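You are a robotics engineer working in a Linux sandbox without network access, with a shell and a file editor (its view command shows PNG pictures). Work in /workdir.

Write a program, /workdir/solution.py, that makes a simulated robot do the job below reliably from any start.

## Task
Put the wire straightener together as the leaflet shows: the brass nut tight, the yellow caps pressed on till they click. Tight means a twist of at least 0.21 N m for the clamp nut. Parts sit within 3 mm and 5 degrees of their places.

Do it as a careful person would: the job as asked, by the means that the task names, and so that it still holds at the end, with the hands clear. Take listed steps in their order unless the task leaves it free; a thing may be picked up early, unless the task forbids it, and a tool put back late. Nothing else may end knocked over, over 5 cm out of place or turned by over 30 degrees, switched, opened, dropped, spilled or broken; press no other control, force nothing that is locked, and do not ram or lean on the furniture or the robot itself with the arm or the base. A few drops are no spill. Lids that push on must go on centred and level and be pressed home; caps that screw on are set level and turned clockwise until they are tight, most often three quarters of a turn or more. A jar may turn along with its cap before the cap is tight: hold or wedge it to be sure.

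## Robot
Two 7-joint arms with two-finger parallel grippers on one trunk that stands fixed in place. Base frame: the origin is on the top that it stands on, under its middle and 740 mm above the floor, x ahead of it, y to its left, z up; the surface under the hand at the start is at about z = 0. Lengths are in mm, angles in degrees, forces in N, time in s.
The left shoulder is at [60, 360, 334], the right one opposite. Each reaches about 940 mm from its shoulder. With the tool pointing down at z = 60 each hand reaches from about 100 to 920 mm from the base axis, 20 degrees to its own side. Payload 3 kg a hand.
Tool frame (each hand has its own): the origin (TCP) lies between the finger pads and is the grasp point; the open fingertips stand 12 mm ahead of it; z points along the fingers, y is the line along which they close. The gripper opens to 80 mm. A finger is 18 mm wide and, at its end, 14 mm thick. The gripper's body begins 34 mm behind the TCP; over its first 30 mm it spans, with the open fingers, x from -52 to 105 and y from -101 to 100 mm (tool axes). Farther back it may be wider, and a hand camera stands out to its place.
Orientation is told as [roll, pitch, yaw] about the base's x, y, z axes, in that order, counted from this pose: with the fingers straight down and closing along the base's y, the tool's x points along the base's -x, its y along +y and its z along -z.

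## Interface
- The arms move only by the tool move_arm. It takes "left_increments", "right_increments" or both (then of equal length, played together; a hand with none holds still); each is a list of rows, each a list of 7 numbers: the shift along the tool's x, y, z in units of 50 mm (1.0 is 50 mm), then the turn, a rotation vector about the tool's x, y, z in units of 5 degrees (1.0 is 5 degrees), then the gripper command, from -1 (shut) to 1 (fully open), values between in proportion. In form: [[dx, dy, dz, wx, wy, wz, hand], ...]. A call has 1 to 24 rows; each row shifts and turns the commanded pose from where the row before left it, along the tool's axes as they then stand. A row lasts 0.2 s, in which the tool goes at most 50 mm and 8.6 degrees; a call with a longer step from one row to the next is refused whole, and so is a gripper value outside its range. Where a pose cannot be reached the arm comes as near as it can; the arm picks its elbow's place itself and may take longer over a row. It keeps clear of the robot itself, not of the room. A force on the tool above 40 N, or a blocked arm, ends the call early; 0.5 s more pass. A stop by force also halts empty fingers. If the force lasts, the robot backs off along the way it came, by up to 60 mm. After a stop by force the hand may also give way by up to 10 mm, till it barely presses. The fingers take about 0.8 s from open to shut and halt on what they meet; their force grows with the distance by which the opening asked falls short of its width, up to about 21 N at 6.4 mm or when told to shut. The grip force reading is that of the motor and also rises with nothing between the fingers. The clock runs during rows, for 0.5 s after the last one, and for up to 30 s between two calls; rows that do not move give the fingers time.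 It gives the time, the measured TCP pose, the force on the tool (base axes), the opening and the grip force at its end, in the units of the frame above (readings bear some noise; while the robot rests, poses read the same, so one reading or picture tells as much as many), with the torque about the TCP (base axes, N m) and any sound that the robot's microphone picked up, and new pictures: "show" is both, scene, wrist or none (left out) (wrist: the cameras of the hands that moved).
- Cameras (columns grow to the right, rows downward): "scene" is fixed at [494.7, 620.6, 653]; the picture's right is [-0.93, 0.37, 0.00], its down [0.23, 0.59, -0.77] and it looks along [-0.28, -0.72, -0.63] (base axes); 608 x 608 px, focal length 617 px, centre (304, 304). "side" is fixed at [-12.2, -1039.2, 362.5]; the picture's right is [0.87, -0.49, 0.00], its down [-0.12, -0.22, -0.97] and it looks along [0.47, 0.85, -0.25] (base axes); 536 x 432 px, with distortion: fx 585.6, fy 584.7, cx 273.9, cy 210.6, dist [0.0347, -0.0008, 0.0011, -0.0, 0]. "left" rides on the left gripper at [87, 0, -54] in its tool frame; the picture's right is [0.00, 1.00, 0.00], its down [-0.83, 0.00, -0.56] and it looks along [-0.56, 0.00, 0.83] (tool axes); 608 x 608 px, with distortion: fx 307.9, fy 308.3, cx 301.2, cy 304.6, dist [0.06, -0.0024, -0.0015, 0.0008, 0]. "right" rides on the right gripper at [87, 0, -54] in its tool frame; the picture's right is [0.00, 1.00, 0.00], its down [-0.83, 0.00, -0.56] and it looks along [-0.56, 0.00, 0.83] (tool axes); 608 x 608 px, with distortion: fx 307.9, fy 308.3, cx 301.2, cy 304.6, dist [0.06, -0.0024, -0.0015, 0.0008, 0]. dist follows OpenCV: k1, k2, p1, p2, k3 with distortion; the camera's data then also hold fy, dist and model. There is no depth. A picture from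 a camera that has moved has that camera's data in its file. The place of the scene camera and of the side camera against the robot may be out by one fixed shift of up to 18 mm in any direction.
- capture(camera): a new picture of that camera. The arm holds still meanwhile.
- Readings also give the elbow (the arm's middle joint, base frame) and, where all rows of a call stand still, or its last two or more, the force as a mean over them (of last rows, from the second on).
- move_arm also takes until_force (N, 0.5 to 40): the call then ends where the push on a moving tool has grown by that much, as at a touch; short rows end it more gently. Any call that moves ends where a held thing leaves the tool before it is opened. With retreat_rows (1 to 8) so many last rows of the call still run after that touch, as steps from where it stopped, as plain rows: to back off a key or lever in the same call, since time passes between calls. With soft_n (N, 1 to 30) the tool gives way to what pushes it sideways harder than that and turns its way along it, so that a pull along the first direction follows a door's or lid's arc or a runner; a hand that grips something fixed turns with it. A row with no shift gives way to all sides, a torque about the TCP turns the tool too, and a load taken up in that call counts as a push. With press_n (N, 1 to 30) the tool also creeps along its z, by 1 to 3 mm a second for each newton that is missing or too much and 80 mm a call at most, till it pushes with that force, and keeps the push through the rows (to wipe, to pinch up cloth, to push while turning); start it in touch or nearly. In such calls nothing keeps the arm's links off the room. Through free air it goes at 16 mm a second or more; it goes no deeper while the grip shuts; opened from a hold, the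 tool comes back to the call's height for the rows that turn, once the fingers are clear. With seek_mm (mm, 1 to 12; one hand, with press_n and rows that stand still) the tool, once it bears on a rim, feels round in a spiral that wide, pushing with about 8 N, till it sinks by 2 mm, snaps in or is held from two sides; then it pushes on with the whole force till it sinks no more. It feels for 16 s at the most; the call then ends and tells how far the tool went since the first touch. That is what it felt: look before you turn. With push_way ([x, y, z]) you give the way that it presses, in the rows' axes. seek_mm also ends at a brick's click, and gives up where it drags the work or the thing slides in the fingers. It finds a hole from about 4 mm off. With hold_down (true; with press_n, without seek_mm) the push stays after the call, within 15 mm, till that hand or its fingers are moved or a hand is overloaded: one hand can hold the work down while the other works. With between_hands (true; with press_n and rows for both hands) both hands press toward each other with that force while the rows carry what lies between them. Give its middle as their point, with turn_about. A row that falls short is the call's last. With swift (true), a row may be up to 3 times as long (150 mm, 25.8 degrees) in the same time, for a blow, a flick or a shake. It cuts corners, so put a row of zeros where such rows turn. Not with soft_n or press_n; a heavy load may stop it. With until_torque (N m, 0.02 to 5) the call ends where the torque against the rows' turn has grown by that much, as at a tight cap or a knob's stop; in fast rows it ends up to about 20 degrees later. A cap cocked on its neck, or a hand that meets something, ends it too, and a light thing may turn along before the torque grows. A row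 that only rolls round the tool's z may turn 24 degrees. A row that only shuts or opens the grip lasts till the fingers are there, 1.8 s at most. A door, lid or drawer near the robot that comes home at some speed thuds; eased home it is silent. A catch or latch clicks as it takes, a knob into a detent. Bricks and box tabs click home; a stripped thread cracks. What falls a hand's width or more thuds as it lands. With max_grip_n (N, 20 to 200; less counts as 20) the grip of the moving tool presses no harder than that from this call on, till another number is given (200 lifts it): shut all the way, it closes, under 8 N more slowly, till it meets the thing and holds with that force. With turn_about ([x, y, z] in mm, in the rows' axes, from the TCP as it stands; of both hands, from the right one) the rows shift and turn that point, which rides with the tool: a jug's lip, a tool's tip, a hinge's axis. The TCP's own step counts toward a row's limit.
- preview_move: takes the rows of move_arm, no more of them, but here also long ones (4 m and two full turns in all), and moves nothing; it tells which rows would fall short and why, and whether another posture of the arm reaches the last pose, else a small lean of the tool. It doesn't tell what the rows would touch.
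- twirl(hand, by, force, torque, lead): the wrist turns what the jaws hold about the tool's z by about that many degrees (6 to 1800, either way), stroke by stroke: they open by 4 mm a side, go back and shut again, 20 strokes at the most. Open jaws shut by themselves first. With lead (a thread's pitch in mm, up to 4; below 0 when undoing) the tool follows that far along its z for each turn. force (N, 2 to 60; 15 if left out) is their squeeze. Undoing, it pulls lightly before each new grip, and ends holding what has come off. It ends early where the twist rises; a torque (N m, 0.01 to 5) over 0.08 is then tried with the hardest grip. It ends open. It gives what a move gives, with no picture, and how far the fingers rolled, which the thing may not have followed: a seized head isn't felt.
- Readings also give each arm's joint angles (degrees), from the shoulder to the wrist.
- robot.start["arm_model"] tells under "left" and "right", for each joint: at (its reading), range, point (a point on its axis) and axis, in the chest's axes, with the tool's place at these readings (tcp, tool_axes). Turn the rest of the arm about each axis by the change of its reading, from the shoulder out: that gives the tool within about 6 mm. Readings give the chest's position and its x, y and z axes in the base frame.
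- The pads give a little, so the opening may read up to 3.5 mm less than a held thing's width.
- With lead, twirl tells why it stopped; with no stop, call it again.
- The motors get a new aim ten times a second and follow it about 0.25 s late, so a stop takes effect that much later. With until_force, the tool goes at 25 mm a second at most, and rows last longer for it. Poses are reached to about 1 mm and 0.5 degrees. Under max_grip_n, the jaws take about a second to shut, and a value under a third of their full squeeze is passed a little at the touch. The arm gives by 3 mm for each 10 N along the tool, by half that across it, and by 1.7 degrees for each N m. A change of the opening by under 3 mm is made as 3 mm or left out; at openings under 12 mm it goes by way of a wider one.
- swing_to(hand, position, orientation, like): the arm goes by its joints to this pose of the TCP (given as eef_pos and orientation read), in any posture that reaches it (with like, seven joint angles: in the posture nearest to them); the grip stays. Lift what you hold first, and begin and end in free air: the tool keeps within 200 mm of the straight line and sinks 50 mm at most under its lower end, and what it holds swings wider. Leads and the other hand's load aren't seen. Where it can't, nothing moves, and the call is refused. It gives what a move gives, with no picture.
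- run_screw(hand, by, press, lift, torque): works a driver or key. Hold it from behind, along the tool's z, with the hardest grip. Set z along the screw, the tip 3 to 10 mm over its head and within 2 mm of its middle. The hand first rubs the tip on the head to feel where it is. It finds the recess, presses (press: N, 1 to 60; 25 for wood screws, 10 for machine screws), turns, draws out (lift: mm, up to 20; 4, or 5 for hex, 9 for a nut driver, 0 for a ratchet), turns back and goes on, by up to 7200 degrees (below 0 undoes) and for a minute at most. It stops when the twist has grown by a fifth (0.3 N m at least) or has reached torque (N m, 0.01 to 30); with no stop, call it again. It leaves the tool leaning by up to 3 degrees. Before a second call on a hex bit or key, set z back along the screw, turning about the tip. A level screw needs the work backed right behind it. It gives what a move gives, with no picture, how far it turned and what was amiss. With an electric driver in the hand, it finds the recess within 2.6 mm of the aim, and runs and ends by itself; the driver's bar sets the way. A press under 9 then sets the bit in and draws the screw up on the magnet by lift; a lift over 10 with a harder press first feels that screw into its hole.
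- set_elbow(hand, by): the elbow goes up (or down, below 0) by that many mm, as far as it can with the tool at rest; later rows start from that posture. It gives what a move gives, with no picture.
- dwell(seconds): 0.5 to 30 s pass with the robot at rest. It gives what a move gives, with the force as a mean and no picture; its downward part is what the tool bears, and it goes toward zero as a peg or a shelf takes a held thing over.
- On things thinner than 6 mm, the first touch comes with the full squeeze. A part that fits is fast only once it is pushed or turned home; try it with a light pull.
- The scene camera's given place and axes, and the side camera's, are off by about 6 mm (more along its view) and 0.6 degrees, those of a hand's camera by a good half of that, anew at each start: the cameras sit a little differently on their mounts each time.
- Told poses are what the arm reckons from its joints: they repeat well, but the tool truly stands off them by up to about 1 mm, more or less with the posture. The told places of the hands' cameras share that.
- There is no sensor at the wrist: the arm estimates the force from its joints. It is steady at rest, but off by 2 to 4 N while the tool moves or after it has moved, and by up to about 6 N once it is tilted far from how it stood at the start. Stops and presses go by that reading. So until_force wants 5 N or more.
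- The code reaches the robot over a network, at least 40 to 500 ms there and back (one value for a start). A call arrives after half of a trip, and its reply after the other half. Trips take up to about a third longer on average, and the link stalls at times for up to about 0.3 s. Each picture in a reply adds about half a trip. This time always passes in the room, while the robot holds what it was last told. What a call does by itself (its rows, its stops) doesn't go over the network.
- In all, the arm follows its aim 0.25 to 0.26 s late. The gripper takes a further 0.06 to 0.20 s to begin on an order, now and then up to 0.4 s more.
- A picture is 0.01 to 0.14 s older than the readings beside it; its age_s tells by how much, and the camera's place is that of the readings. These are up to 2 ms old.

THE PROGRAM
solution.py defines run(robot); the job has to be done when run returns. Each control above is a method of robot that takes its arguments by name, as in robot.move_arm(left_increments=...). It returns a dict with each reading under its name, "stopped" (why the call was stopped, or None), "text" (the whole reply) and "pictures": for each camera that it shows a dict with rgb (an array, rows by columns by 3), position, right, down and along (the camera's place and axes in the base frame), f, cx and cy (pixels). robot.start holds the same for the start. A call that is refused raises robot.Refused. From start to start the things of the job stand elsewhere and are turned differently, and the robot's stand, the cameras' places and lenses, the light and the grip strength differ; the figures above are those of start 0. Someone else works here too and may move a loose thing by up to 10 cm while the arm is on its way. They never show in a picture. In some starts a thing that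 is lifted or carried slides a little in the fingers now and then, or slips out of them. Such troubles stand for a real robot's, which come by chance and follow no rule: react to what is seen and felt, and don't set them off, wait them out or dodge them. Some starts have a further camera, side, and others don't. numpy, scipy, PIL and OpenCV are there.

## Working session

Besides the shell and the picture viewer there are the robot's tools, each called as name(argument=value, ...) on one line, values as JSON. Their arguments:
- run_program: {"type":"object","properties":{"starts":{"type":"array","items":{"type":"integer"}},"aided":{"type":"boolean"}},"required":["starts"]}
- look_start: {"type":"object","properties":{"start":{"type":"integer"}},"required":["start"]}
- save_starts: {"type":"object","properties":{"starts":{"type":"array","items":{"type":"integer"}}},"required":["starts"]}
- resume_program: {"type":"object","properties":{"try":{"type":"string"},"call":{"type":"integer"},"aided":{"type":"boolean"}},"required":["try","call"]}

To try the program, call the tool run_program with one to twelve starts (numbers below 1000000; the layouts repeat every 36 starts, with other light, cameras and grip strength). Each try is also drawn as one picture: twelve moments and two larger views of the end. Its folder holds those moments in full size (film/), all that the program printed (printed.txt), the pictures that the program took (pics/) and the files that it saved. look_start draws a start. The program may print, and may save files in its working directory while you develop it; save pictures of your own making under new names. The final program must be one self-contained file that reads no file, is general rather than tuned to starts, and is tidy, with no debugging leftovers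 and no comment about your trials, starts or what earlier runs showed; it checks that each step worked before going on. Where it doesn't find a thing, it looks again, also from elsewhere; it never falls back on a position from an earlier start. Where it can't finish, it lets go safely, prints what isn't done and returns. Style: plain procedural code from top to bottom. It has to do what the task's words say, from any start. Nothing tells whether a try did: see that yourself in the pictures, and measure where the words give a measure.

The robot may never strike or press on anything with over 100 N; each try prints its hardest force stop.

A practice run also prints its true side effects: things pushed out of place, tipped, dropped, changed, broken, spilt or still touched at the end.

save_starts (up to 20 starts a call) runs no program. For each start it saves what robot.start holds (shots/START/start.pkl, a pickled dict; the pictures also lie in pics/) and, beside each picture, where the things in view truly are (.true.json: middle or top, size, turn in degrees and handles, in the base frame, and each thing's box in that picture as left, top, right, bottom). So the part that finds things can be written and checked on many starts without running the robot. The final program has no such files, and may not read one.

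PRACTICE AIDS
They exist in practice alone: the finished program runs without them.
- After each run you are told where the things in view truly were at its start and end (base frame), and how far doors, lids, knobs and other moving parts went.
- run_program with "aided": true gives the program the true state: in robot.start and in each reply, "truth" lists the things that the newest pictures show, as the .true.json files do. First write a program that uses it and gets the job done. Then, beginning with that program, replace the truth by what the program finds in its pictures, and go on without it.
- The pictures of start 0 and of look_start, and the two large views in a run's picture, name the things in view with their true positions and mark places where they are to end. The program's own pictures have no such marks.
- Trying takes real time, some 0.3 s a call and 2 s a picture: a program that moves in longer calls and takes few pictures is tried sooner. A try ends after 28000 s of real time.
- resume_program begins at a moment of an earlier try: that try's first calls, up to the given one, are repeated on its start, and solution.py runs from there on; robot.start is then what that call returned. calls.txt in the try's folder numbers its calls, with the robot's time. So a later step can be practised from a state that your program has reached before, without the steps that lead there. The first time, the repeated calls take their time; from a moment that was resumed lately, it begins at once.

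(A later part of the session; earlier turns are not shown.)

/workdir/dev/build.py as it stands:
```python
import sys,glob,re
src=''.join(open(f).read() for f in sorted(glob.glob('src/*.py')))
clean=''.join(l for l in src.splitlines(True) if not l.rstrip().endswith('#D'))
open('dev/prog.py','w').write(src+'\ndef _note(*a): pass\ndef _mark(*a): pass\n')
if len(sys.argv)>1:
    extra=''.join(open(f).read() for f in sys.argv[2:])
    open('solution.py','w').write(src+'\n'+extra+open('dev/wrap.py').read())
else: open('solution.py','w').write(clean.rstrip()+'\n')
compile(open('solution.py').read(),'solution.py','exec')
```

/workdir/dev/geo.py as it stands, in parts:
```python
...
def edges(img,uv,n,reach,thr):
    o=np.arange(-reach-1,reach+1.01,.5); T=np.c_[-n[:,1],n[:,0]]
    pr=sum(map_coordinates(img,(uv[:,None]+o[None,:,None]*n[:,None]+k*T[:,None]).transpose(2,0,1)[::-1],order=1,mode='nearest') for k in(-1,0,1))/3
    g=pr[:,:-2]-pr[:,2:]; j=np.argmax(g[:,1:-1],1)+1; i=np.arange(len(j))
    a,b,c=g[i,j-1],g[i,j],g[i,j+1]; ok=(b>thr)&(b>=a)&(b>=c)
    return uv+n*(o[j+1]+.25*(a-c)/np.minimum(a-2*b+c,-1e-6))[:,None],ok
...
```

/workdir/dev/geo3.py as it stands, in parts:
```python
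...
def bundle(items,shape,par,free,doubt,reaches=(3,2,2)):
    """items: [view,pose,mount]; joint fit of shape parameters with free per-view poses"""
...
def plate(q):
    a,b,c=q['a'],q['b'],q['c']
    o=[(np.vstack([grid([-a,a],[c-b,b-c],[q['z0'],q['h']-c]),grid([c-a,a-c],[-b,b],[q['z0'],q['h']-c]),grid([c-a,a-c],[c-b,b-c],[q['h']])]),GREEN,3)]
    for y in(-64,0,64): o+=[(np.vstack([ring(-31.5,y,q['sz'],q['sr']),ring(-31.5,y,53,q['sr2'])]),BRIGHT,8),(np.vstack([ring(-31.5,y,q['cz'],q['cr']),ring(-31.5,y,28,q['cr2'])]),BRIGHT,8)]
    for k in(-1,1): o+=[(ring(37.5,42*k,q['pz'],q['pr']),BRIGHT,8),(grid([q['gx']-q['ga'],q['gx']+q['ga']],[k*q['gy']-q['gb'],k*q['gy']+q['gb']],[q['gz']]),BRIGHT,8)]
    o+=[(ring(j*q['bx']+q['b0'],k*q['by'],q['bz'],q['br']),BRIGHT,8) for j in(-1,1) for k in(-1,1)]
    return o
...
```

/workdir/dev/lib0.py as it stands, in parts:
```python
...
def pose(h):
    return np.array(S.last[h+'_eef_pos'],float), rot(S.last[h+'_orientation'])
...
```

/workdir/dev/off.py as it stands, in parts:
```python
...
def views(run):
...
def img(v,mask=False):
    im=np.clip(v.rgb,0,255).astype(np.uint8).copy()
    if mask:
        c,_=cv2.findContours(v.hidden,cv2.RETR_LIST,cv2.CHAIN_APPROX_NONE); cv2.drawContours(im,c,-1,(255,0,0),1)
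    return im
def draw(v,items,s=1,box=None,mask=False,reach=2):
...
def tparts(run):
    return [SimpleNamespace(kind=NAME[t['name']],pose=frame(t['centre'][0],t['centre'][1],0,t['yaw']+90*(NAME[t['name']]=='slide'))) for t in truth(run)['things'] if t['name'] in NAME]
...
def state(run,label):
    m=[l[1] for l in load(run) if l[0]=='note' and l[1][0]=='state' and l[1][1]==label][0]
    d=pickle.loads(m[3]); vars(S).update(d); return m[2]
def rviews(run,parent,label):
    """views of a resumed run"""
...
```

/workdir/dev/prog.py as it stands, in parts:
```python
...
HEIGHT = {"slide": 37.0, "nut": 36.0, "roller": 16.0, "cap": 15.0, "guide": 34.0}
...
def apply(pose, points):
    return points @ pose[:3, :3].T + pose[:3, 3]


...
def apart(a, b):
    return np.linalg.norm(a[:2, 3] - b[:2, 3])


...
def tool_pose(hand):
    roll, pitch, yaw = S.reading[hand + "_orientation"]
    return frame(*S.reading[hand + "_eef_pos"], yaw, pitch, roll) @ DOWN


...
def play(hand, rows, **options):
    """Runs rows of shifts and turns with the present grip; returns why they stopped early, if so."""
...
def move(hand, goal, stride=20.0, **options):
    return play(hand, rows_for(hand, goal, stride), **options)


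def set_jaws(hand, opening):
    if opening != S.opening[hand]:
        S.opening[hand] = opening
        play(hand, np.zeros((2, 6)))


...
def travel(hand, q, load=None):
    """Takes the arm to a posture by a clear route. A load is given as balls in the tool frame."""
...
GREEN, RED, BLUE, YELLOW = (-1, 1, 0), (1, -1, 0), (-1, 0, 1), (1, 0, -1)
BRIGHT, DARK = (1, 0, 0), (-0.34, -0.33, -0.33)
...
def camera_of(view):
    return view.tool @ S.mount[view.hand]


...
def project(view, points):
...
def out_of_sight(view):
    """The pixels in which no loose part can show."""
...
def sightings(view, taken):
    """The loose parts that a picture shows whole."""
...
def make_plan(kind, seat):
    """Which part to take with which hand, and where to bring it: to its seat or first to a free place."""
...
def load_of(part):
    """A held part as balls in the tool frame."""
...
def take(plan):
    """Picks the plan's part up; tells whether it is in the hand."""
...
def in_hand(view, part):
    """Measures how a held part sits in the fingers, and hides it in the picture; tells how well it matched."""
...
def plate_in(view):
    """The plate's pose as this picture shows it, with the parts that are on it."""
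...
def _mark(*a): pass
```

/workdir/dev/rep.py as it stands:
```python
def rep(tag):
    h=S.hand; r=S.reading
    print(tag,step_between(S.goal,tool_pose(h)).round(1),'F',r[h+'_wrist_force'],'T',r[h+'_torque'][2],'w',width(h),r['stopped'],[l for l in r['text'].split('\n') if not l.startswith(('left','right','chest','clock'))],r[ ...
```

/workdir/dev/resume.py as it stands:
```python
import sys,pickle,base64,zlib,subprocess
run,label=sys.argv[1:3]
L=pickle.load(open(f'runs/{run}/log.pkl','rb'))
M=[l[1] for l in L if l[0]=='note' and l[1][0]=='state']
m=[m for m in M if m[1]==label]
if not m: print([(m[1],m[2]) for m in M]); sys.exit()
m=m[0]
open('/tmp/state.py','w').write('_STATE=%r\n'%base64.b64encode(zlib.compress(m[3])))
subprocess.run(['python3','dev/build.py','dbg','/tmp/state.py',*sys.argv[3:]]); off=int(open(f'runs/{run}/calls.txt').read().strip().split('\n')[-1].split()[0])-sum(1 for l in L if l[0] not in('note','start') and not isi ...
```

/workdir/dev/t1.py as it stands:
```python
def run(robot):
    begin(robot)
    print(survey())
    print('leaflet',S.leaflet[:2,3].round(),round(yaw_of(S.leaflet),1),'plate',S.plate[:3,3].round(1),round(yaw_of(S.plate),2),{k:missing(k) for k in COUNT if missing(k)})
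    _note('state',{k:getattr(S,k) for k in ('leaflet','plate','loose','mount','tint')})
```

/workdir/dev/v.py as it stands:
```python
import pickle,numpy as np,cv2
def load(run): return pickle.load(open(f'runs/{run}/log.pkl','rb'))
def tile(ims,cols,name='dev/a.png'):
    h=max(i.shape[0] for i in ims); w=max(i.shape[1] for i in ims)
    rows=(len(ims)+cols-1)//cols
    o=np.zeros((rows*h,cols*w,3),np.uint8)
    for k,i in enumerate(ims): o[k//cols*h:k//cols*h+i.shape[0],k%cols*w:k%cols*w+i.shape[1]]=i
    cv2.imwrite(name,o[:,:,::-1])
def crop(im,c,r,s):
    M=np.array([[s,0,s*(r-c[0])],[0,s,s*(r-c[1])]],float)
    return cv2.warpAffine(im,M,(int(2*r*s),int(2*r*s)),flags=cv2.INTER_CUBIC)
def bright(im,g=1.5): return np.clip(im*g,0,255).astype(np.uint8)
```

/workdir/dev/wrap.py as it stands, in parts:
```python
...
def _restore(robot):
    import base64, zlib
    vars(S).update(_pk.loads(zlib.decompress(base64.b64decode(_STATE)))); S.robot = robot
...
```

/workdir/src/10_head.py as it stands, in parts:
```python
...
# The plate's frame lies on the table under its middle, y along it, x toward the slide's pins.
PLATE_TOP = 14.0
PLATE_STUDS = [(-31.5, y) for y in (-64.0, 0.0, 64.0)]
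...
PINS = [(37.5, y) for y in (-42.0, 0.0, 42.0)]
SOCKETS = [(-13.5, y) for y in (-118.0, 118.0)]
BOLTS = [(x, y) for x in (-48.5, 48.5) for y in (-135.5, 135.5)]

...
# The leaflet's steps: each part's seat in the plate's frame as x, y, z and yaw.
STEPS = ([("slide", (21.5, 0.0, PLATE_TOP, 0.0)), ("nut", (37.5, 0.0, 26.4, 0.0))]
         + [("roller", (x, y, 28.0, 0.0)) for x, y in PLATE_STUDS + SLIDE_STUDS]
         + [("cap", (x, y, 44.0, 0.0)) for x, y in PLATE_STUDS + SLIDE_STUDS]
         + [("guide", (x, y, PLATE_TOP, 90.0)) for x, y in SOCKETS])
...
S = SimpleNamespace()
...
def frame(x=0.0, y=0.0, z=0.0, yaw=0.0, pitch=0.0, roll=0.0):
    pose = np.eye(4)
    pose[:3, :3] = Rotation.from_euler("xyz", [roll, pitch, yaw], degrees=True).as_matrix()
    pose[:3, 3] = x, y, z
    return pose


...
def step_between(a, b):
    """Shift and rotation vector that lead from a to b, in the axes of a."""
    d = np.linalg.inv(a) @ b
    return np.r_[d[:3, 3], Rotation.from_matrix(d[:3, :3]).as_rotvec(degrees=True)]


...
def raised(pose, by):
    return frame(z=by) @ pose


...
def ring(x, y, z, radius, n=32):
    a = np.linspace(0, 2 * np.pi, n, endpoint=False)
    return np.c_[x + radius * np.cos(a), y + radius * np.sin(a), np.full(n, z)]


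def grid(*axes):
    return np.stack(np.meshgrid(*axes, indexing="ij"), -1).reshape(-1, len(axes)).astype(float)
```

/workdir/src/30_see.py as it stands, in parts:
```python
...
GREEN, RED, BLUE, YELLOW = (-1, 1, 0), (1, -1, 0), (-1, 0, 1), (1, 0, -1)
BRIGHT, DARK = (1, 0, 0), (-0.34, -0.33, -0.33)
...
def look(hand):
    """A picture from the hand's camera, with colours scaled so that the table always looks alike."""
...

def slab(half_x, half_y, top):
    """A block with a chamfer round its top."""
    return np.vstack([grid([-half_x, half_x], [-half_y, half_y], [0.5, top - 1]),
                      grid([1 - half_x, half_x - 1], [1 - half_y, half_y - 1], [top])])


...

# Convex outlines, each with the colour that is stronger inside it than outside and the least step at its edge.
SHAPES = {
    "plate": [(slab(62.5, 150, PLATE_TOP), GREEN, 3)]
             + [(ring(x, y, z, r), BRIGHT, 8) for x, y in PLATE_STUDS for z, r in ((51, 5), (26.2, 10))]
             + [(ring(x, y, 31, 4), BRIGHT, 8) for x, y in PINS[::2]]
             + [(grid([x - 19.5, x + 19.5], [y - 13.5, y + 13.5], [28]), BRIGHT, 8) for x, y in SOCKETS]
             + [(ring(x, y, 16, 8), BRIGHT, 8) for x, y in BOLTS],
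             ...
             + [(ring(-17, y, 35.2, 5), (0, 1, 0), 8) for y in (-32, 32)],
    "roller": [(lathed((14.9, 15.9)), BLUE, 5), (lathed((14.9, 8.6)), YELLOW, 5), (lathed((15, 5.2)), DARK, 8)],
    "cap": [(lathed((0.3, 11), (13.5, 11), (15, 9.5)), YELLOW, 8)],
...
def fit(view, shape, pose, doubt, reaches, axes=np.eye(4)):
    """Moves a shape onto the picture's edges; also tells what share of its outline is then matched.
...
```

```bash
cd /workdir; python3 - <<'E'
s=open('src/10_head.py').read()
s=s.replace("PLATE_TOP = 14.0","PLATE_TOP = 16.0").replace("(37.5, 0.0, 26.4, 0.0)","(37.5, 0.0, 28.0, 0.0)").replace("for x in (-48.5, 48.5) for y in (-135.5, 135.5)","for x in (-48.5, 48.5) for y in (-135.4, 135.4)")
open('src/10_head.py','w').write(s)
s=open('src/30_see.py').read()
i=s.index('def slab'); j=s.index('# Convex outlines')
s=s[:i]+'''def slab(half_x, half_y, top, chamfer):
    """A block with chamfered edges."""
    x, y = half_x - chamfer, half_y - chamfer
    return np.vstack([grid([-half_x, half_x], [-y, y], [chamfer, top - chamfer]), grid([-x, x], [-y, y], [top]),
                      grid([-x, x], [-half_y, half_y], [chamfer, top - chamfer])])


def lathed(*rings, at=(0, 0)):
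    return np.vstack([ring(*at, z, radius, 48) for z, radius in rings])


'''+s[j:]
i=s.index('    "plate": [(slab'); j=s.index('    "roller": [')
s=s[:i]+'''    "plate": [(slab(62.5, 150, PLATE_TOP, 3), GREEN, 3)]
             + [(lathed((51.2, 5), (53, 3.5), at=at), BRIGHT, 8) for at in PLATE_STUDS]
             + [(lathed((26.3, 10), (28, 8.5), at=at), BRIGHT, 8) for at in PLATE_STUDS]
             + [(lathed((30.8, 4), at=at), BRIGHT, 8) for at in PINS[::2]]
             + [(grid([x - 19.5, x + 19.5], [y - 13.5, y + 13.5], [28]), BRIGHT, 8) for x, y in SOCKETS]
             + [(lathed((16.8, 8.3), at=at), BRIGHT, 8) for at in BOLTS],
    "slide": [(slab(29, 56, 12, 0.5), RED, 8)]
             + [(lathed((12, 4.3), at=(16, y)), (-1, 0, 0), 8) for y in (-42, 0, 42)]
             + [(lathed((35.2, 5), (37, 3.5), at=(-17, y)), (0, 1, 0), 8) for y in (-32, 32)],
'''+s[j:]
open('src/30_see.py','w').write(s)
E
cat > dev/t5.py <<'E'
def hover_at(i,up):
    kind,seat=STEPS[i]; seat=frame(*seat)
    for k in range(3):
        plan=make_plan(kind,seat); print(kind,plan.hand,round(plan.cost),plan.spot is None,plan.grip.width)
        if take(plan): break
    hand,part=plan.hand,plan.part
    travel(hand,plan.put.q,load_of(part))
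    turn=frame(yaw=plan.put.turn-plan.take.turn)
    v=look(hand); in_hand(v,part); P=plate_in(v)
    move(hand,raised(P@seat@turn@part.grip,up),10)
    v=look(hand); in_hand(v,part); P=plate_in(v); S.goal=P@seat@turn@part.grip; S.hand=hand; S.seat=S.plate@seat@turn
    _mark('above%d'%i); return hand,part
def leave(h,part):
    set_jaws(h,part.width+7); move(h,raised(S.goal,45)); part.pose=S.seat; S.fitted.append(part); S.held=[]
    v=look(h); P=plate_in(v); pose,sh=fit(v,SHAPES[part.kind],P@np.linalg.inv(S.plate)@part.pose,[.5,.5,4,0,0,0],[10,5,2]); print('  seen',round(sh,2),step_between(P,pose).round(1)[:3])
def run(robot):
    _restore(robot); np.set_printoptions(suppress=True); h=S.hand; S.opening[h]=48
    S.fitted[0].pose=S.plate@frame(*STEPS[0][1]); nut=S.held[0]; nut.pose=S.plate@frame(*STEPS[1][1]); S.fitted.append(nut); S.held=[]
    move(h,raised(tool_pose(h),60))
    for i in (2,5):
        h,part=hover_at(i,30)
        for up in (20,10,3):
            s=move(h,raised(S.goal,up),4,until_force=8); rep(up)
        play(h,np.zeros((8,6)),press_n=8); rep('press'); leave(h,part)
    h,part=hover_at(7,15)
    for up in (8,6,4,2,0,-2,-4):
        s=move(h,raised(S.goal,up),1,until_force=25); rep(up)
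    leave(h,part)
    h,part=hover_at(12,18)
    for up in (10,6,3,0,-2,-4):
        s=move(h,raised(S.goal,up),2,until_force=15); rep(up)
    leave(h,part); _mark('end')
E
python3 dev/resume.py 017_start4 tight dev/rep.py dev/t5.py
```

```text
call 162
```

resume_program(try="017_start4", call=162)

```text
start 4: the program ran to its end; ended at 551 s after 100 calls; force stops 0; side effects: none; picture: runs/019_start4/film.png
truly, at the start (base frame, mm): roller slide middle [298.0, -389.0, 19.0], turned -111.0 degrees; grooved roller middle [230.0, 86.0, 8.0], turned -128.0 degrees; grooved roller middle [424.0, 58.0, 8.0], turned -19.0 degrees; grooved roller middle [174.0, 245.0, 8.0], turned 139.0 degrees; grooved roller middle [370.0, 130.0, 8.0], turned 164.0 degrees; grooved roller middle [511.0, 188.0, 8.0], turned -68.0 degrees; wire guide middle [363.0, 40.0, 17.0], turned -130.0 degrees; wire guide middle [272.0, 218.0, 17.0], turned 144.0 degrees; clamp nut middle [482.0, -544.0, 18.0], turned -136.0 degrees; stud cap middle [172.0, -168.0, 8.0], turned -26.0 degrees; stud cap middle [466.0, -412.0, 8.0], turned -26.0 degrees; stud cap middle [171.0, -217.0, 8.0], turned 24.0 degrees; stud cap middle [404.0, -142.0, 8.0], turned 80.0 degrees; stud cap middle [443.0, -92.0, 8.0], turned 151.0 degrees; leaflet middle [612.0, -132.0, 133.0], turned -89.0 degrees
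truly, at the end (base frame, mm): roller slide middle [344.0, -150.0, 35.0], turned -90.0 degrees; grooved roller middle [230.0, 86.0, 8.0], turned -128.0 degrees; grooved roller middle [327.0, -182.0, 36.0], turned 10.0 degrees; grooved roller middle [174.0, 245.0, 8.0], turned 139.0 degrees; grooved roller middle [370.0, 130.0, 8.0], turned 164.0 degrees; grooved roller middle [291.0, -214.0, 36.0], turned -173.0 degrees; wire guide middle [309.0, -268.0, 33.0], turned -90.0 degrees; wire guide middle [272.0, 218.0, 17.0], turned 144.0 degrees; clamp nut middle [360.0, -150.0, 46.0], turned -40.0 degrees; stud cap middle [291.0, -214.0, 53.0], turned -26.0 degrees; stud cap middle [466.0, -412.0, 8.0], turned -26.0 degrees; stud cap middle [171.0, -217.0, 8.0], turned 24.0 degrees; stud cap middle [404.0, -142.0, 8.0], turned 80.0 degrees; stud cap middle [443.0, -92.0, 8.0], turned 151.0 degrees; leaflet middle [612.0, -132.0, 133.0], turned -89.0 degrees
0.01 -0.12 -0.06]
20 [ -0.   -0.2 -19.5   0.2  -0.    0.3] F [0.8, 2.8, 0.0] T 0.15 w 39.2 None [] 477.6
10 [ 0.2 -0.1 -9.9 -0.2  0.1  0. ] F [1.2, 2.9, 0.5] T 0.08 w 39.2 None [] 478.8
3 [ 0.1 -0.2 -3.6 -0.2  0.1  0. ] F [-0.2, 2.5, 0.7] T 0.16 w 39.2 None [] 479.9
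press [-0.2 -0.6  0.1 -0.1  0.1 -0.1] F [0.5, 3.2, 5.3] T 0.05 w 39.2 None [] 482.1
    plate 0.64 [ 0.39 -0.31 -0.04 -0.01 -0.1  -0.06]
  seen 0.78 [  4.8 -32.4  27.8]
cap left 19 True 22.0
    relocate cap 0.98 [-1.2 -1.4 -0.9  0.   0.  -0. ]
    relocate cap 1.0 [ 0.3 -0.8 -0.8  0.   0.  -0. ]
    grip 21.0 38.1
    in hand 0.62 [-0.35 -0.51 -0.29  0.95  0.27 -0.  ]
    plate 0.62 [ 0.12  0.18  0.42  0.12 -0.21 -0.05]
    in hand 0.67 [-0.14 -0.04  0.01 -0.04  0.   -0.  ]
    plate 0.58 [ 0.06  0.37  0.52  0.07 -0.17 -0.05]
8 [-0.4  0.2 -8.   0.2 -0.  -0. ] F [0.6, 0.9, 1.1] T 0.07 w 21.0 None [] 506.3
6 [-0.5  0.4 -5.8  0.2 -0.  -0. ] F [0.8, 0.8, 1.2] T -0.02 w 21.0 None [] 507.5
4 [-0.6  0.  -5.3 -0.2  0.1  0.5] F [2.0, -0.9, 2.0] T 0.12 w 21.0 None [] 508.6
2 [-1.3 -0.4 -4.5 -0.2 -0.1 -0. ] F [1.6, -0.5, 6.7] T 0.05 w 21.0 None [] 510.0
0 [-1.5 -0.2  0.4  0.1 -0.2 -0. ] F [1.4, -7.1, 5.5] T 0.09 w 21.0 None [] 511.6
-2 [-1.5 -0.2  0.4  0.1 -0.4 -0. ] F [2.3, -10.3, 6.2] T 0.12 w 21.0 None [] 512.9
-4 [-1.5 -0.2  0.5  0.1 -0.1  0.3] F [2.1, -13.7, 10.7] T 0.09 w 21.0 None [] 514.3
    plate 0.58 [-0.13  0.14  0.37 -0.01 -0.07 -0.11]
  seen 1.0 [-31.6 -64.1  44.6]
guide left 19 True 16.0
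    relocate guide 0.5 [-0.5  0.4 -0.7  0.   0.   2.2]
guide left 19 True 16.0
    relocate guide 0.68 [-0.4 -1.  -1.3  0.   0.   1.2]
    relocate guide 0.82 [-0.4 -1.5 -1.4  0.   0.  -1. ]
    grip 16.1 37.9
    in hand 0.95 [-0.31 -0.52  0.3  -0.25 -0.16  0.  ]
    plate 0.54 [-0.11 -0.2   0.35 -0.03 -0.11 -0.14]
    in hand 0.86 [-0.   -0.08 -0.11  0.15 -0.08 -0.  ]
    plate 0.42 [ 0.24 -0.41  0.11 -0.09 -0.08 -0.35]
10 [-0.8 -0.3 -9.9  0.4  0.2 -0.3] F [1.6, 1.3, 1.2] T 0.06 w 16.1 None [] 542.3
6 [-1.  -0.7 -8.7  0.1 -0.2 -0. ] F [3.9, 0.9, 4.0] T -0.05 w 16.1 None [] 543.3
3 [-1.8  0.5 -2.   0.  -0.3  0.1] F [7.5, -1.7, 2.4] T 0.22 w 16.1 None [] 544.6
0 [-1.7  0.3 -0.8 -0.1 -0.4 -0. ] F [10.3, 2.2, 3.7] T 0.2 w 16.1 None [] 545.6
-2 [-1.7  0.4  1.4  0.   0.  -0. ] F [14.4, 0.8, 3.4] T 0.2 w 16.1 None [] 546.6
-4 [-1.6  0.2  1.8 -0.1 -0.1 -0. ] F [15.8, 3.4, 7.7] T 0.18 w 16.1 None [] 547.7
    plate 0.44 [-0.05 -0.12 -0.01 -0.13 -0.04 -0.23]
  seen 0.45 [ -13.7 -118.    14.4]
real 117 s, cpu 16 s
```

```bash
cd /workdir; head -32 runs/019_start4/printed.txt | cut -c1-150; cat > /tmp/a.py <<'E'
import sys; sys.path.insert(0,'dev')
from off import *
V=rviews('019_start4','017_start4','tight'); print(len(V)); L=load('019_start4')
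marks={l[1][1]:i for i,l in enumerate(L) if l[0]=='note'}; ims=[]
for lab in ('above2','above7','above12'):
    state('019_start4',lab); v=[v for v in V if v.i<marks[lab]][-1]; part=S.held[0]
    ims.append(crop(draw(v,[(part.kind,v.tool@np.linalg.inv(part.grip))],3),(903,1230),300,1))
tile(ims,3)
E
python3 /tmp/a.py
```

```text
roller left 23 True 40.0
    relocate roller 0.93 [ 0.4 -0.8 -1.2  0.   0.  -0. ]
    relocate roller 0.97 [-0.2  0.3  0.9  0.   0.  -0. ]
    grip 39.5 38.0
    in hand 0.79 [ 0.13 -0.52 -0.23  0.16  0.42 -0.  ]
    plate 0.61 [ 0.25  0.41  0.02 -0.07 -0.16 -0.09]
    in hand 0.79 [ 0.05 -0.01 -0.03 -0.01 -0.04  0.  ]
    plate 0.56 [ 0.33  0.56  0.08 -0.22 -0.33 -0.05]
20 [ -0.6  -0.1 -20.3  -0.   -0.1   0.1] F [0.4, 2.1, -0.1] T 0.1 w 39.5 None [] 448.8
10 [ -0.2  -0.2 -10.   -0.    0.3  -0.4] F [-0.5, 2.4, 0.0] T 0.06 w 39.5 None [] 450.0
3 [-0.1 -0.2 -3.9  0.4 -0.3  0.2] F [-0.8, -0.7, 0.8] T 0.02 w 39.5 None [] 451.1
press [ 0.  -0.   0.3  0.3 -0.3  0.2] F [-1.2, 1.1, 7.4] T 0.06 w 39.5 None [] 453.3
    plate 0.58 [ 0.42  0.6  -0.12 -0.11 -0.2  -0.08]
  seen 0.78 [-31.7 -64.2  27.6]
roller left 49 True 40.0
    relocate roller 0.95 [ 0.4 -0.8 -0.8  0.   0.  -0. ]
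    relocate roller 0.87 [-0.1 -0.1  0.2  0.   0.  -0. ]
    grip 39.2 38.1
    in hand 0.74 [-0.04 -0.52 -0.15 -0.19  0.08 -0.  ]
    plate 0.68 [ 0.56 -0.2  -0.07 -0.09 -0.06 -0.08]
    in hand 0.73 [ 0.18 -0.14 -0.14 -0.1   0.02 -0.  ]
    plate 0.67 [ 0.52 -0.29 -0.06  0.01 -0.12 -0.06]
20 [ -0.   -0.2 -19.5   0.2  -0.    0.3] F [0.8, 2.8, 0.0] T 0.15 w 39.2 None [] 477.6
10 [ 0.2 -0.1 -9.9 -0.2  0.1  0. ] F [1.2, 2.9, 0.5] T 0.08 w 39.2 None [] 478.8
3 [ 0.1 -0.2 -3.6 -0.2  0.1  0. ] F [-0.2, 2.5, 0.7] T 0.16 w 39.2 None [] 479.9
press [-0.2 -0.6  0.1 -0.1  0.1 -0.1] F [0.5, 3.2, 5.3] T 0.05 w 39.2 None [] 482.1
    plate 0.64 [ 0.39 -0.31 -0.04 -0.01 -0.1  -0.06]
  seen 0.78 [  4.8 -32.4  27.8]
cap left 19 True 22.0
    relocate cap 0.98 [-1.2 -1.4 -0.9  0.   0.  -0. ]
    relocate cap 1.0 [ 0.3 -0.8 -0.8  0.   0.  -0. ]
    grip 21.0 38.1
21
```

View /workdir/dev/a.png

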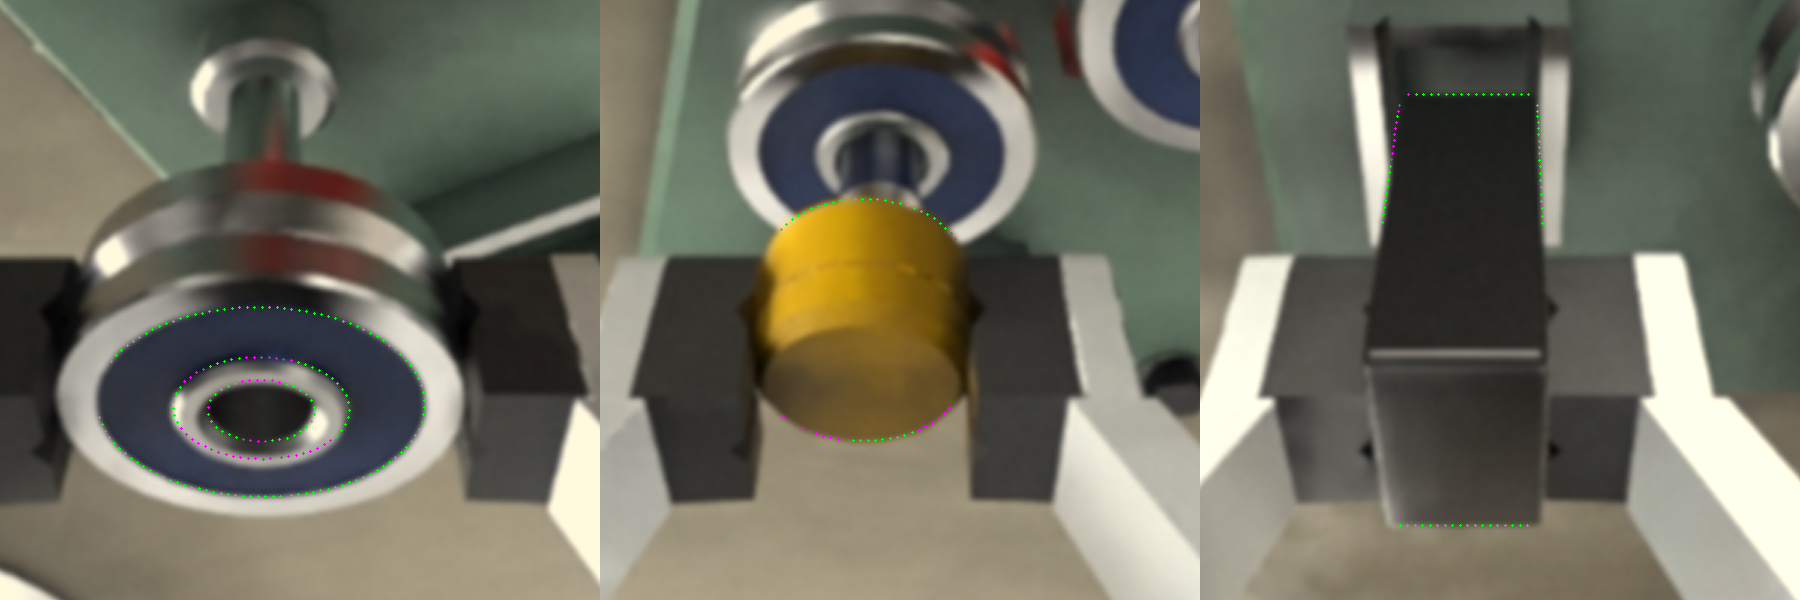

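```bash
cd /workdir; cat > dev/t6.py <<'E'
def run(robot):
    _restore(robot); np.set_printoptions(suppress=True); h=S.hand; part=S.held[0]
    move(h,raised(S.goal,9)@frame(-1.5),5); rep('0')
    for n in (4,8,14,20,28):
        play(h,np.zeros((10,6)),press_n=n); rep(n)
    set_jaws(h,30); rep('open'); move(h,raised(S.goal,25)@frame(-1.5)); set_jaws(h,0); rep('shut')
    for n in (10,20,30):
        play(h,np.zeros((10,6)),press_n=n); rep(n)
    for k in range(4):
        play(h,[[0,0,1/50,0,0,0]]); rep('more')
    move(h,raised(S.goal,45)); look(h)
E
python3 dev/resume.py 019_start4 above7 dev/rep.py dev/t6.py
```

```text
call 225
```

resume_program(try="019_start4", call=225)

```text
start 4: the program ran to its end; ended at 535 s after 18 calls; force stops 1, the hardest at 41 N; side effects: none; picture: runs/020_start4/film.png
truly, at the start (base frame, mm): roller slide middle [298.0, -389.0, 19.0], turned -111.0 degrees; grooved roller middle [230.0, 86.0, 8.0], turned -128.0 degrees; grooved roller middle [424.0, 58.0, 8.0], turned -19.0 degrees; grooved roller middle [174.0, 245.0, 8.0], turned 139.0 degrees; grooved roller middle [370.0, 130.0, 8.0], turned 164.0 degrees; grooved roller middle [511.0, 188.0, 8.0], turned -68.0 degrees; wire guide middle [363.0, 40.0, 17.0], turned -130.0 degrees; wire guide middle [272.0, 218.0, 17.0], turned 144.0 degrees; clamp nut middle [482.0, -544.0, 18.0], turned -136.0 degrees; stud cap middle [172.0, -168.0, 8.0], turned -26.0 degrees; stud cap middle [466.0, -412.0, 8.0], turned -26.0 degrees; stud cap middle [171.0, -217.0, 8.0], turned 24.0 degrees; stud cap middle [404.0, -142.0, 8.0], turned 80.0 degrees; stud cap middle [443.0, -92.0, 8.0], turned 151.0 degrees; leaflet middle [612.0, -132.0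, 133.0], turned -89.0 degrees
truly, at the end (base frame, mm): roller slide middle [344.0, -150.0, 35.0], turned -90.0 degrees; grooved roller middle [230.0, 86.0, 8.0], turned -128.0 degrees; grooved roller middle [327.0, -182.0, 36.0], turned 10.0 degrees; grooved roller middle [174.0, 245.0, 8.0], turned 139.0 degrees; grooved roller middle [370.0, 130.0, 8.0], turned 164.0 degrees; grooved roller middle [291.0, -214.0, 36.0], turned -173.0 degrees; wire guide middle [363.0, 40.0, 17.0], turned -130.0 degrees; wire guide middle [272.0, 218.0, 17.0], turned 144.0 degrees; clamp nut middle [360.0, -150.0, 46.0], turned -40.0 degrees; stud cap middle [291.0, -214.0, 52.0], turned -26.0 degrees; stud cap middle [466.0, -412.0, 8.0], turned -26.0 degrees; stud cap middle [171.0, -217.0, 8.0], turned 24.0 degrees; stud cap middle [404.0, -142.0, 8.0], turned 80.0 degrees; stud cap middle [443.0, -92.0, 8.0], turned 151.0 degrees; leaflet middle [612.0, -132.0, 133.0], turned -89.0 degrees
0 [-1.8  0.2 -8.1  0.2 -0.  -0. ] F [-0.1, 0.9, 0.5] T 0.17 w 21.0 None [] 504.9
4 [-2.2 -0.2 -1.   0.2 -0.  -0. ] F [0.7, 1.4, 0.4] T 0.06 w 21.0 None [] 507.5
8 [-2.3 -0.3  0.5  0.2  0.1 -0. ] F [-0.9, 4.5, 7.2] T 0.16 w 21.0 None [] 510.1
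14 [-2.3 -0.3  0.6  0.2  0.1 -0. ] F [-4.0, 9.5, 14.5] T 0.17 w 21.0 None [] 512.8
20 [-2.4 -0.3  0.7  0.2 -0.  -0. ] F [-3.4, 10.8, 20.1] T 0.17 w 21.0 None [] 515.4
28 [-2.4 -0.2  2.5  0.2 -0.2 -0. ] F [-5.3, 11.3, 26.2] T 0.17 w 21.0 None ['heard: snap'] 518.0
open [-2.3 -0.2  2.6  0.1 -0.4 -0.1] F [0.4, 1.3, -0.1] T 0.16 w 30.1 None [] 519.7
shut [ -2.3   0.3 -12.3   0.1   0.3   0.4] F [-0.6, 0.2, -1.2] T -0.05 w 0.0 None [] 522.1
10 [ -2.3   0.6 -11.1   0.1   0.4   0.4] F [-2.2, 5.4, 10.7] T 0.06 w 0.0 None [] 524.8
20 [ -2.3   0.7 -11.    0.1   0.4   0.5] F [-3.5, 9.4, 19.9] T 0.03 w 0.0 None [] 527.4
30 [ -2.4   0.9 -10.9   0.1   0.4   0.5] F [-5.6, 14.2, 30.5] T 0.05 w 0.0 None [] 530.0
more [ -2.4   0.9 -10.9   0.1   0.4   0.5] F [-6.0, 15.5, 32.8] T 0.02 w 0.0 None [] 530.9
more [ -2.4   0.9 -10.9  -0.    0.3   0.5] F [-4.4, 14.4, 34.0] T 0.04 w 0.0 None [] 531.7
more [ -2.5   0.9 -11.1  -0.    0.5   0.5] F [-2.6, 4.1, 10.0] T 0.03 w 0.0 stopped in row 1 (left hand): the force on the tool passed its limit at 41 N (the readings are from after the stop); the commanded pose is now the measured one ['stops so far: 1, the hardest at 41 N', 'stopped in row 1 (left hand): the force on the tool passed its limit at 41 N (the readings are from after the stop); the commanded pose is now the measured one'] 532.8
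more [ -2.5   0.9 -11.1  -0.    0.4   0.5] F [-0.9, 2.3, 4.0] T 0.04 w 0.0 None ['stops so far: 1, the hardest at 41 N'] 533.6
real 28 s, cpu 0 s
```

```bash
cd /workdir
cat > /tmp/a.py <<'E'
import sys; sys.path.insert(0,'dev')
from off import *
V=rviews('019_start4','017_start4','tight'); state('019_start4','end'); T=tparts('x_start4'); ims=[]
for k,v in enumerate(V): print(k,v.tool[:3,3].round(),end='; ')
for k,kind in ((11,'cap'),(14,'cap'),(17,'guide'),(1,'roller')):
    v=V[k]; c=np.array([301,400]) 
    P=min((p for p in T+S.fitted if p.kind==kind),key=lambda p:apart(p.pose,v.tool)); c=project(v,apply(P.pose,np.array([0,0,HEIGHT[kind]/2])))
    r=45 if kind=='cap' else 60
    ims.append(crop(img(v),c,r,225/r))
tile(ims,4)
E
python3 /tmp/a.py
```

```text
0 [511. 189.  92.]; 1 [512. 188.  40.]; 2 [ 291. -214.   93.]; 3 [ 292. -214.   71.]; 4 [ 292. -212.   84.]; 5 [424.  59.  92.]; 6 [425.  57.  41.]; 7 [ 326. -183.   92.]; 8 [ 328. -181.   72.]; 9 [ 326. -181.   84.]; 10 [ 172. -166.   94.]; 11 [ 172. -169.   44.]; 12 [ 292. -214.   94.]; 13 [ 290. -213.   76.]; 14 [ 290. -207.   97.]; 15 [363.  40. 109.]; 16 [364.  41. 108.]; 17 [364.  39.  56.]; 18 [ 309. -269.  108.]; 19 [ 308. -267.   64.]; 20 [ 300. -268.   86.]; 
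```

View /workdir/dev/a.png

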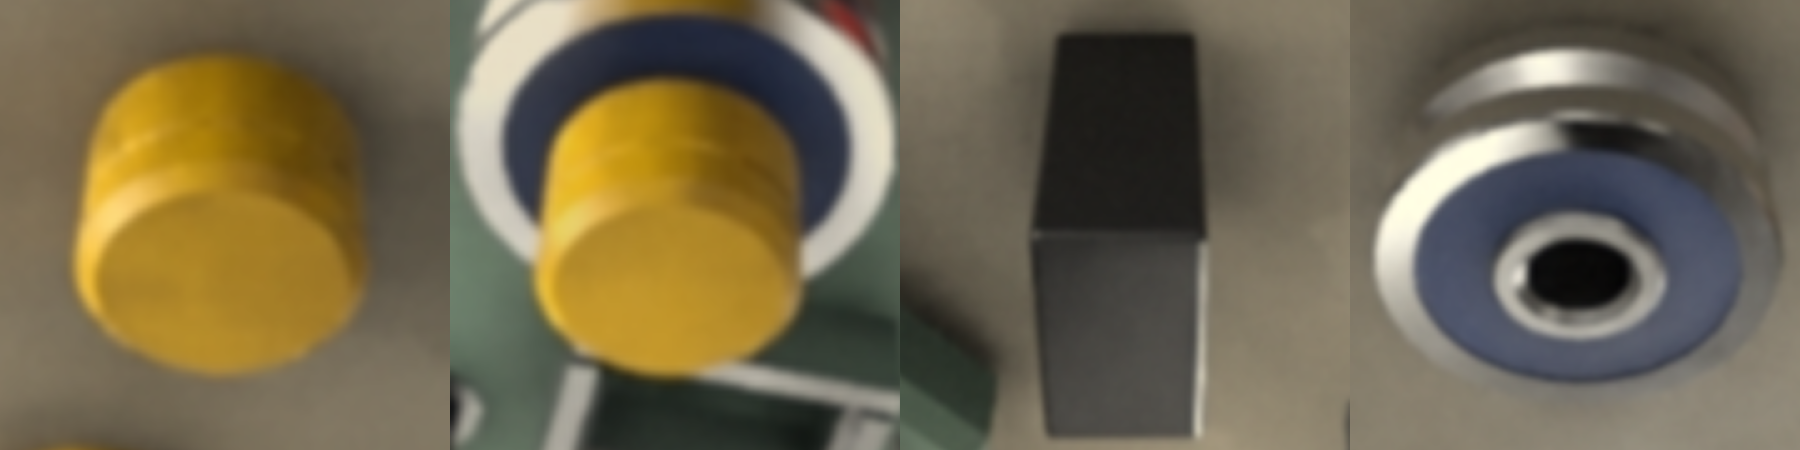

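```bash
cd /workdir; cat > dev/geo4.py <<'E'
import sys; sys.path.insert(0,'dev')
from geo3 import *
def cap(q): return [(lathed((q['z0'],q['r0']),(q['h']-q['c'],q['r']),(q['h'],q['r']-q['c'])),YELLOW,8)]
def guide(q): return [(grid([-q['a'],q['a']],[-q['b'],q['b']],[q['z0'],q['h']]),DARK,6)]
def roller(q): return [(lathed((q['z1'],q['r1'])),BLUE,5),(lathed((q['z2'],q['r2'])),YELLOW,5),(lathed((q['z3'],q['r3'])),DARK,8)]
def nut(q): return [(lathed((q['z1'],q['r1']),(q['z2'],q['r1']),(36,q['r1']-1)),YELLOW,8),(lathed((q['z0'],q['r0']),(19,q['r0'])),YELLOW,8),(lathed((q['z3'],q['r3'])),DARK,8)]
PAR=dict(cap=dict(z0=.3,r0=11,h=15,r=11,c=1.5),guide=dict(a=8,b=14,z0=0,h=34),roller=dict(z1=14.9,r1=15.9,z2=14.9,r2=8.6,z3=15,r3=5.2),nut=dict(z0=.3,r0=11.5,z1=20,z2=35,r1=15.5,z3=35,r3=4.4))
if __name__=='__main__':
    items={k:[] for k in PAR}; near={k:[] for k in PAR}
    def add(D,V):
        for v in V:
            for s in sightings(v,out_of_sight(v)):
                d=np.linalg.norm(camera_of(v)[:3,3]-s.pose[:3,3])
                if s.kind in D and d<330 and s.score>.6 and s.pose[2,3]==0: D[s.kind].append([v,s.pose,S.mount[v.hand]])
    for n in range(6):
        run='013_start%d'%n; V=views(run); vars(S).update([l[1][1] for l in load(run) if l[0]=='note'][0]); add(items,V)
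    V=rviews('019_start4','017_start4','tight')+rviews('015_start4','014_start4','above'); add(near,[v for v in V if v.tool[2,3]<120])
    for k in PAR:
        for D in (items,near):
            print(k,len(D[k]))
            if D[k]: bundle(D[k][:60],globals()[k],dict(PAR[k]),list(PAR[k]),np.array([2,2,.2,0,0,3*(k=='guide')]),(3,2,2,2))
E
python3 dev/build.py dbg dev/t1.py; python3 dev/geo4.py
```

```text
cap 94
{'z0': 0.84, 'r0': 10.85, 'h': 14.26, 'r': 10.95, 'c': 1.09} med 0.114
[(2894, 0.11)]
cap 8
{'z0': 1.34, 'r0': 10.92, 'h': 15.07, 'r': 10.93, 'c': 1.61} med 0.12
[(443, 0.12)]
guide 14
{'a': 7.61, 'b': 13.62, 'z0': 0.69, 'h': 34.09} med 0.119
[(829, 0.12)]
guide 0
roller 81
{'z1': 14.61, 'r1': 15.69, 'z2': 14.89, 'r2': 8.7, 'z3': 14.62, 'r3': 5.14} med 0.179
[(2888, 0.15), (1602, 0.19), (938, 0.25)]
roller 8
{'z1': 14.94, 'r1': 15.85, 'z2': 15.22, 'r2': 8.57, 'z3': 14.92, 'r3': 5.06} med 0.127
[(820, 0.09), (441, 0.27), (242, 0.15)]
nut 6
{'z0': -0.03, 'r0': 11.15, 'z1': 20.19, 'z2': 34.95, 'r1': 15.68, 'z3': 34.85, 'r3': 4.22} med 0.159
[(264, 0.15), (85, 0.16), (91, 0.18)]
nut 2
{'z0': -0.17, 'r0': 11.29, 'z1': 19.96, 'z2': 35.08, 'r1': 15.63, 'z3': 34.76, 'r3': 4.26} med 0.122
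[(130, 0.14), (41, 0.08), (43, 0.14)]
```

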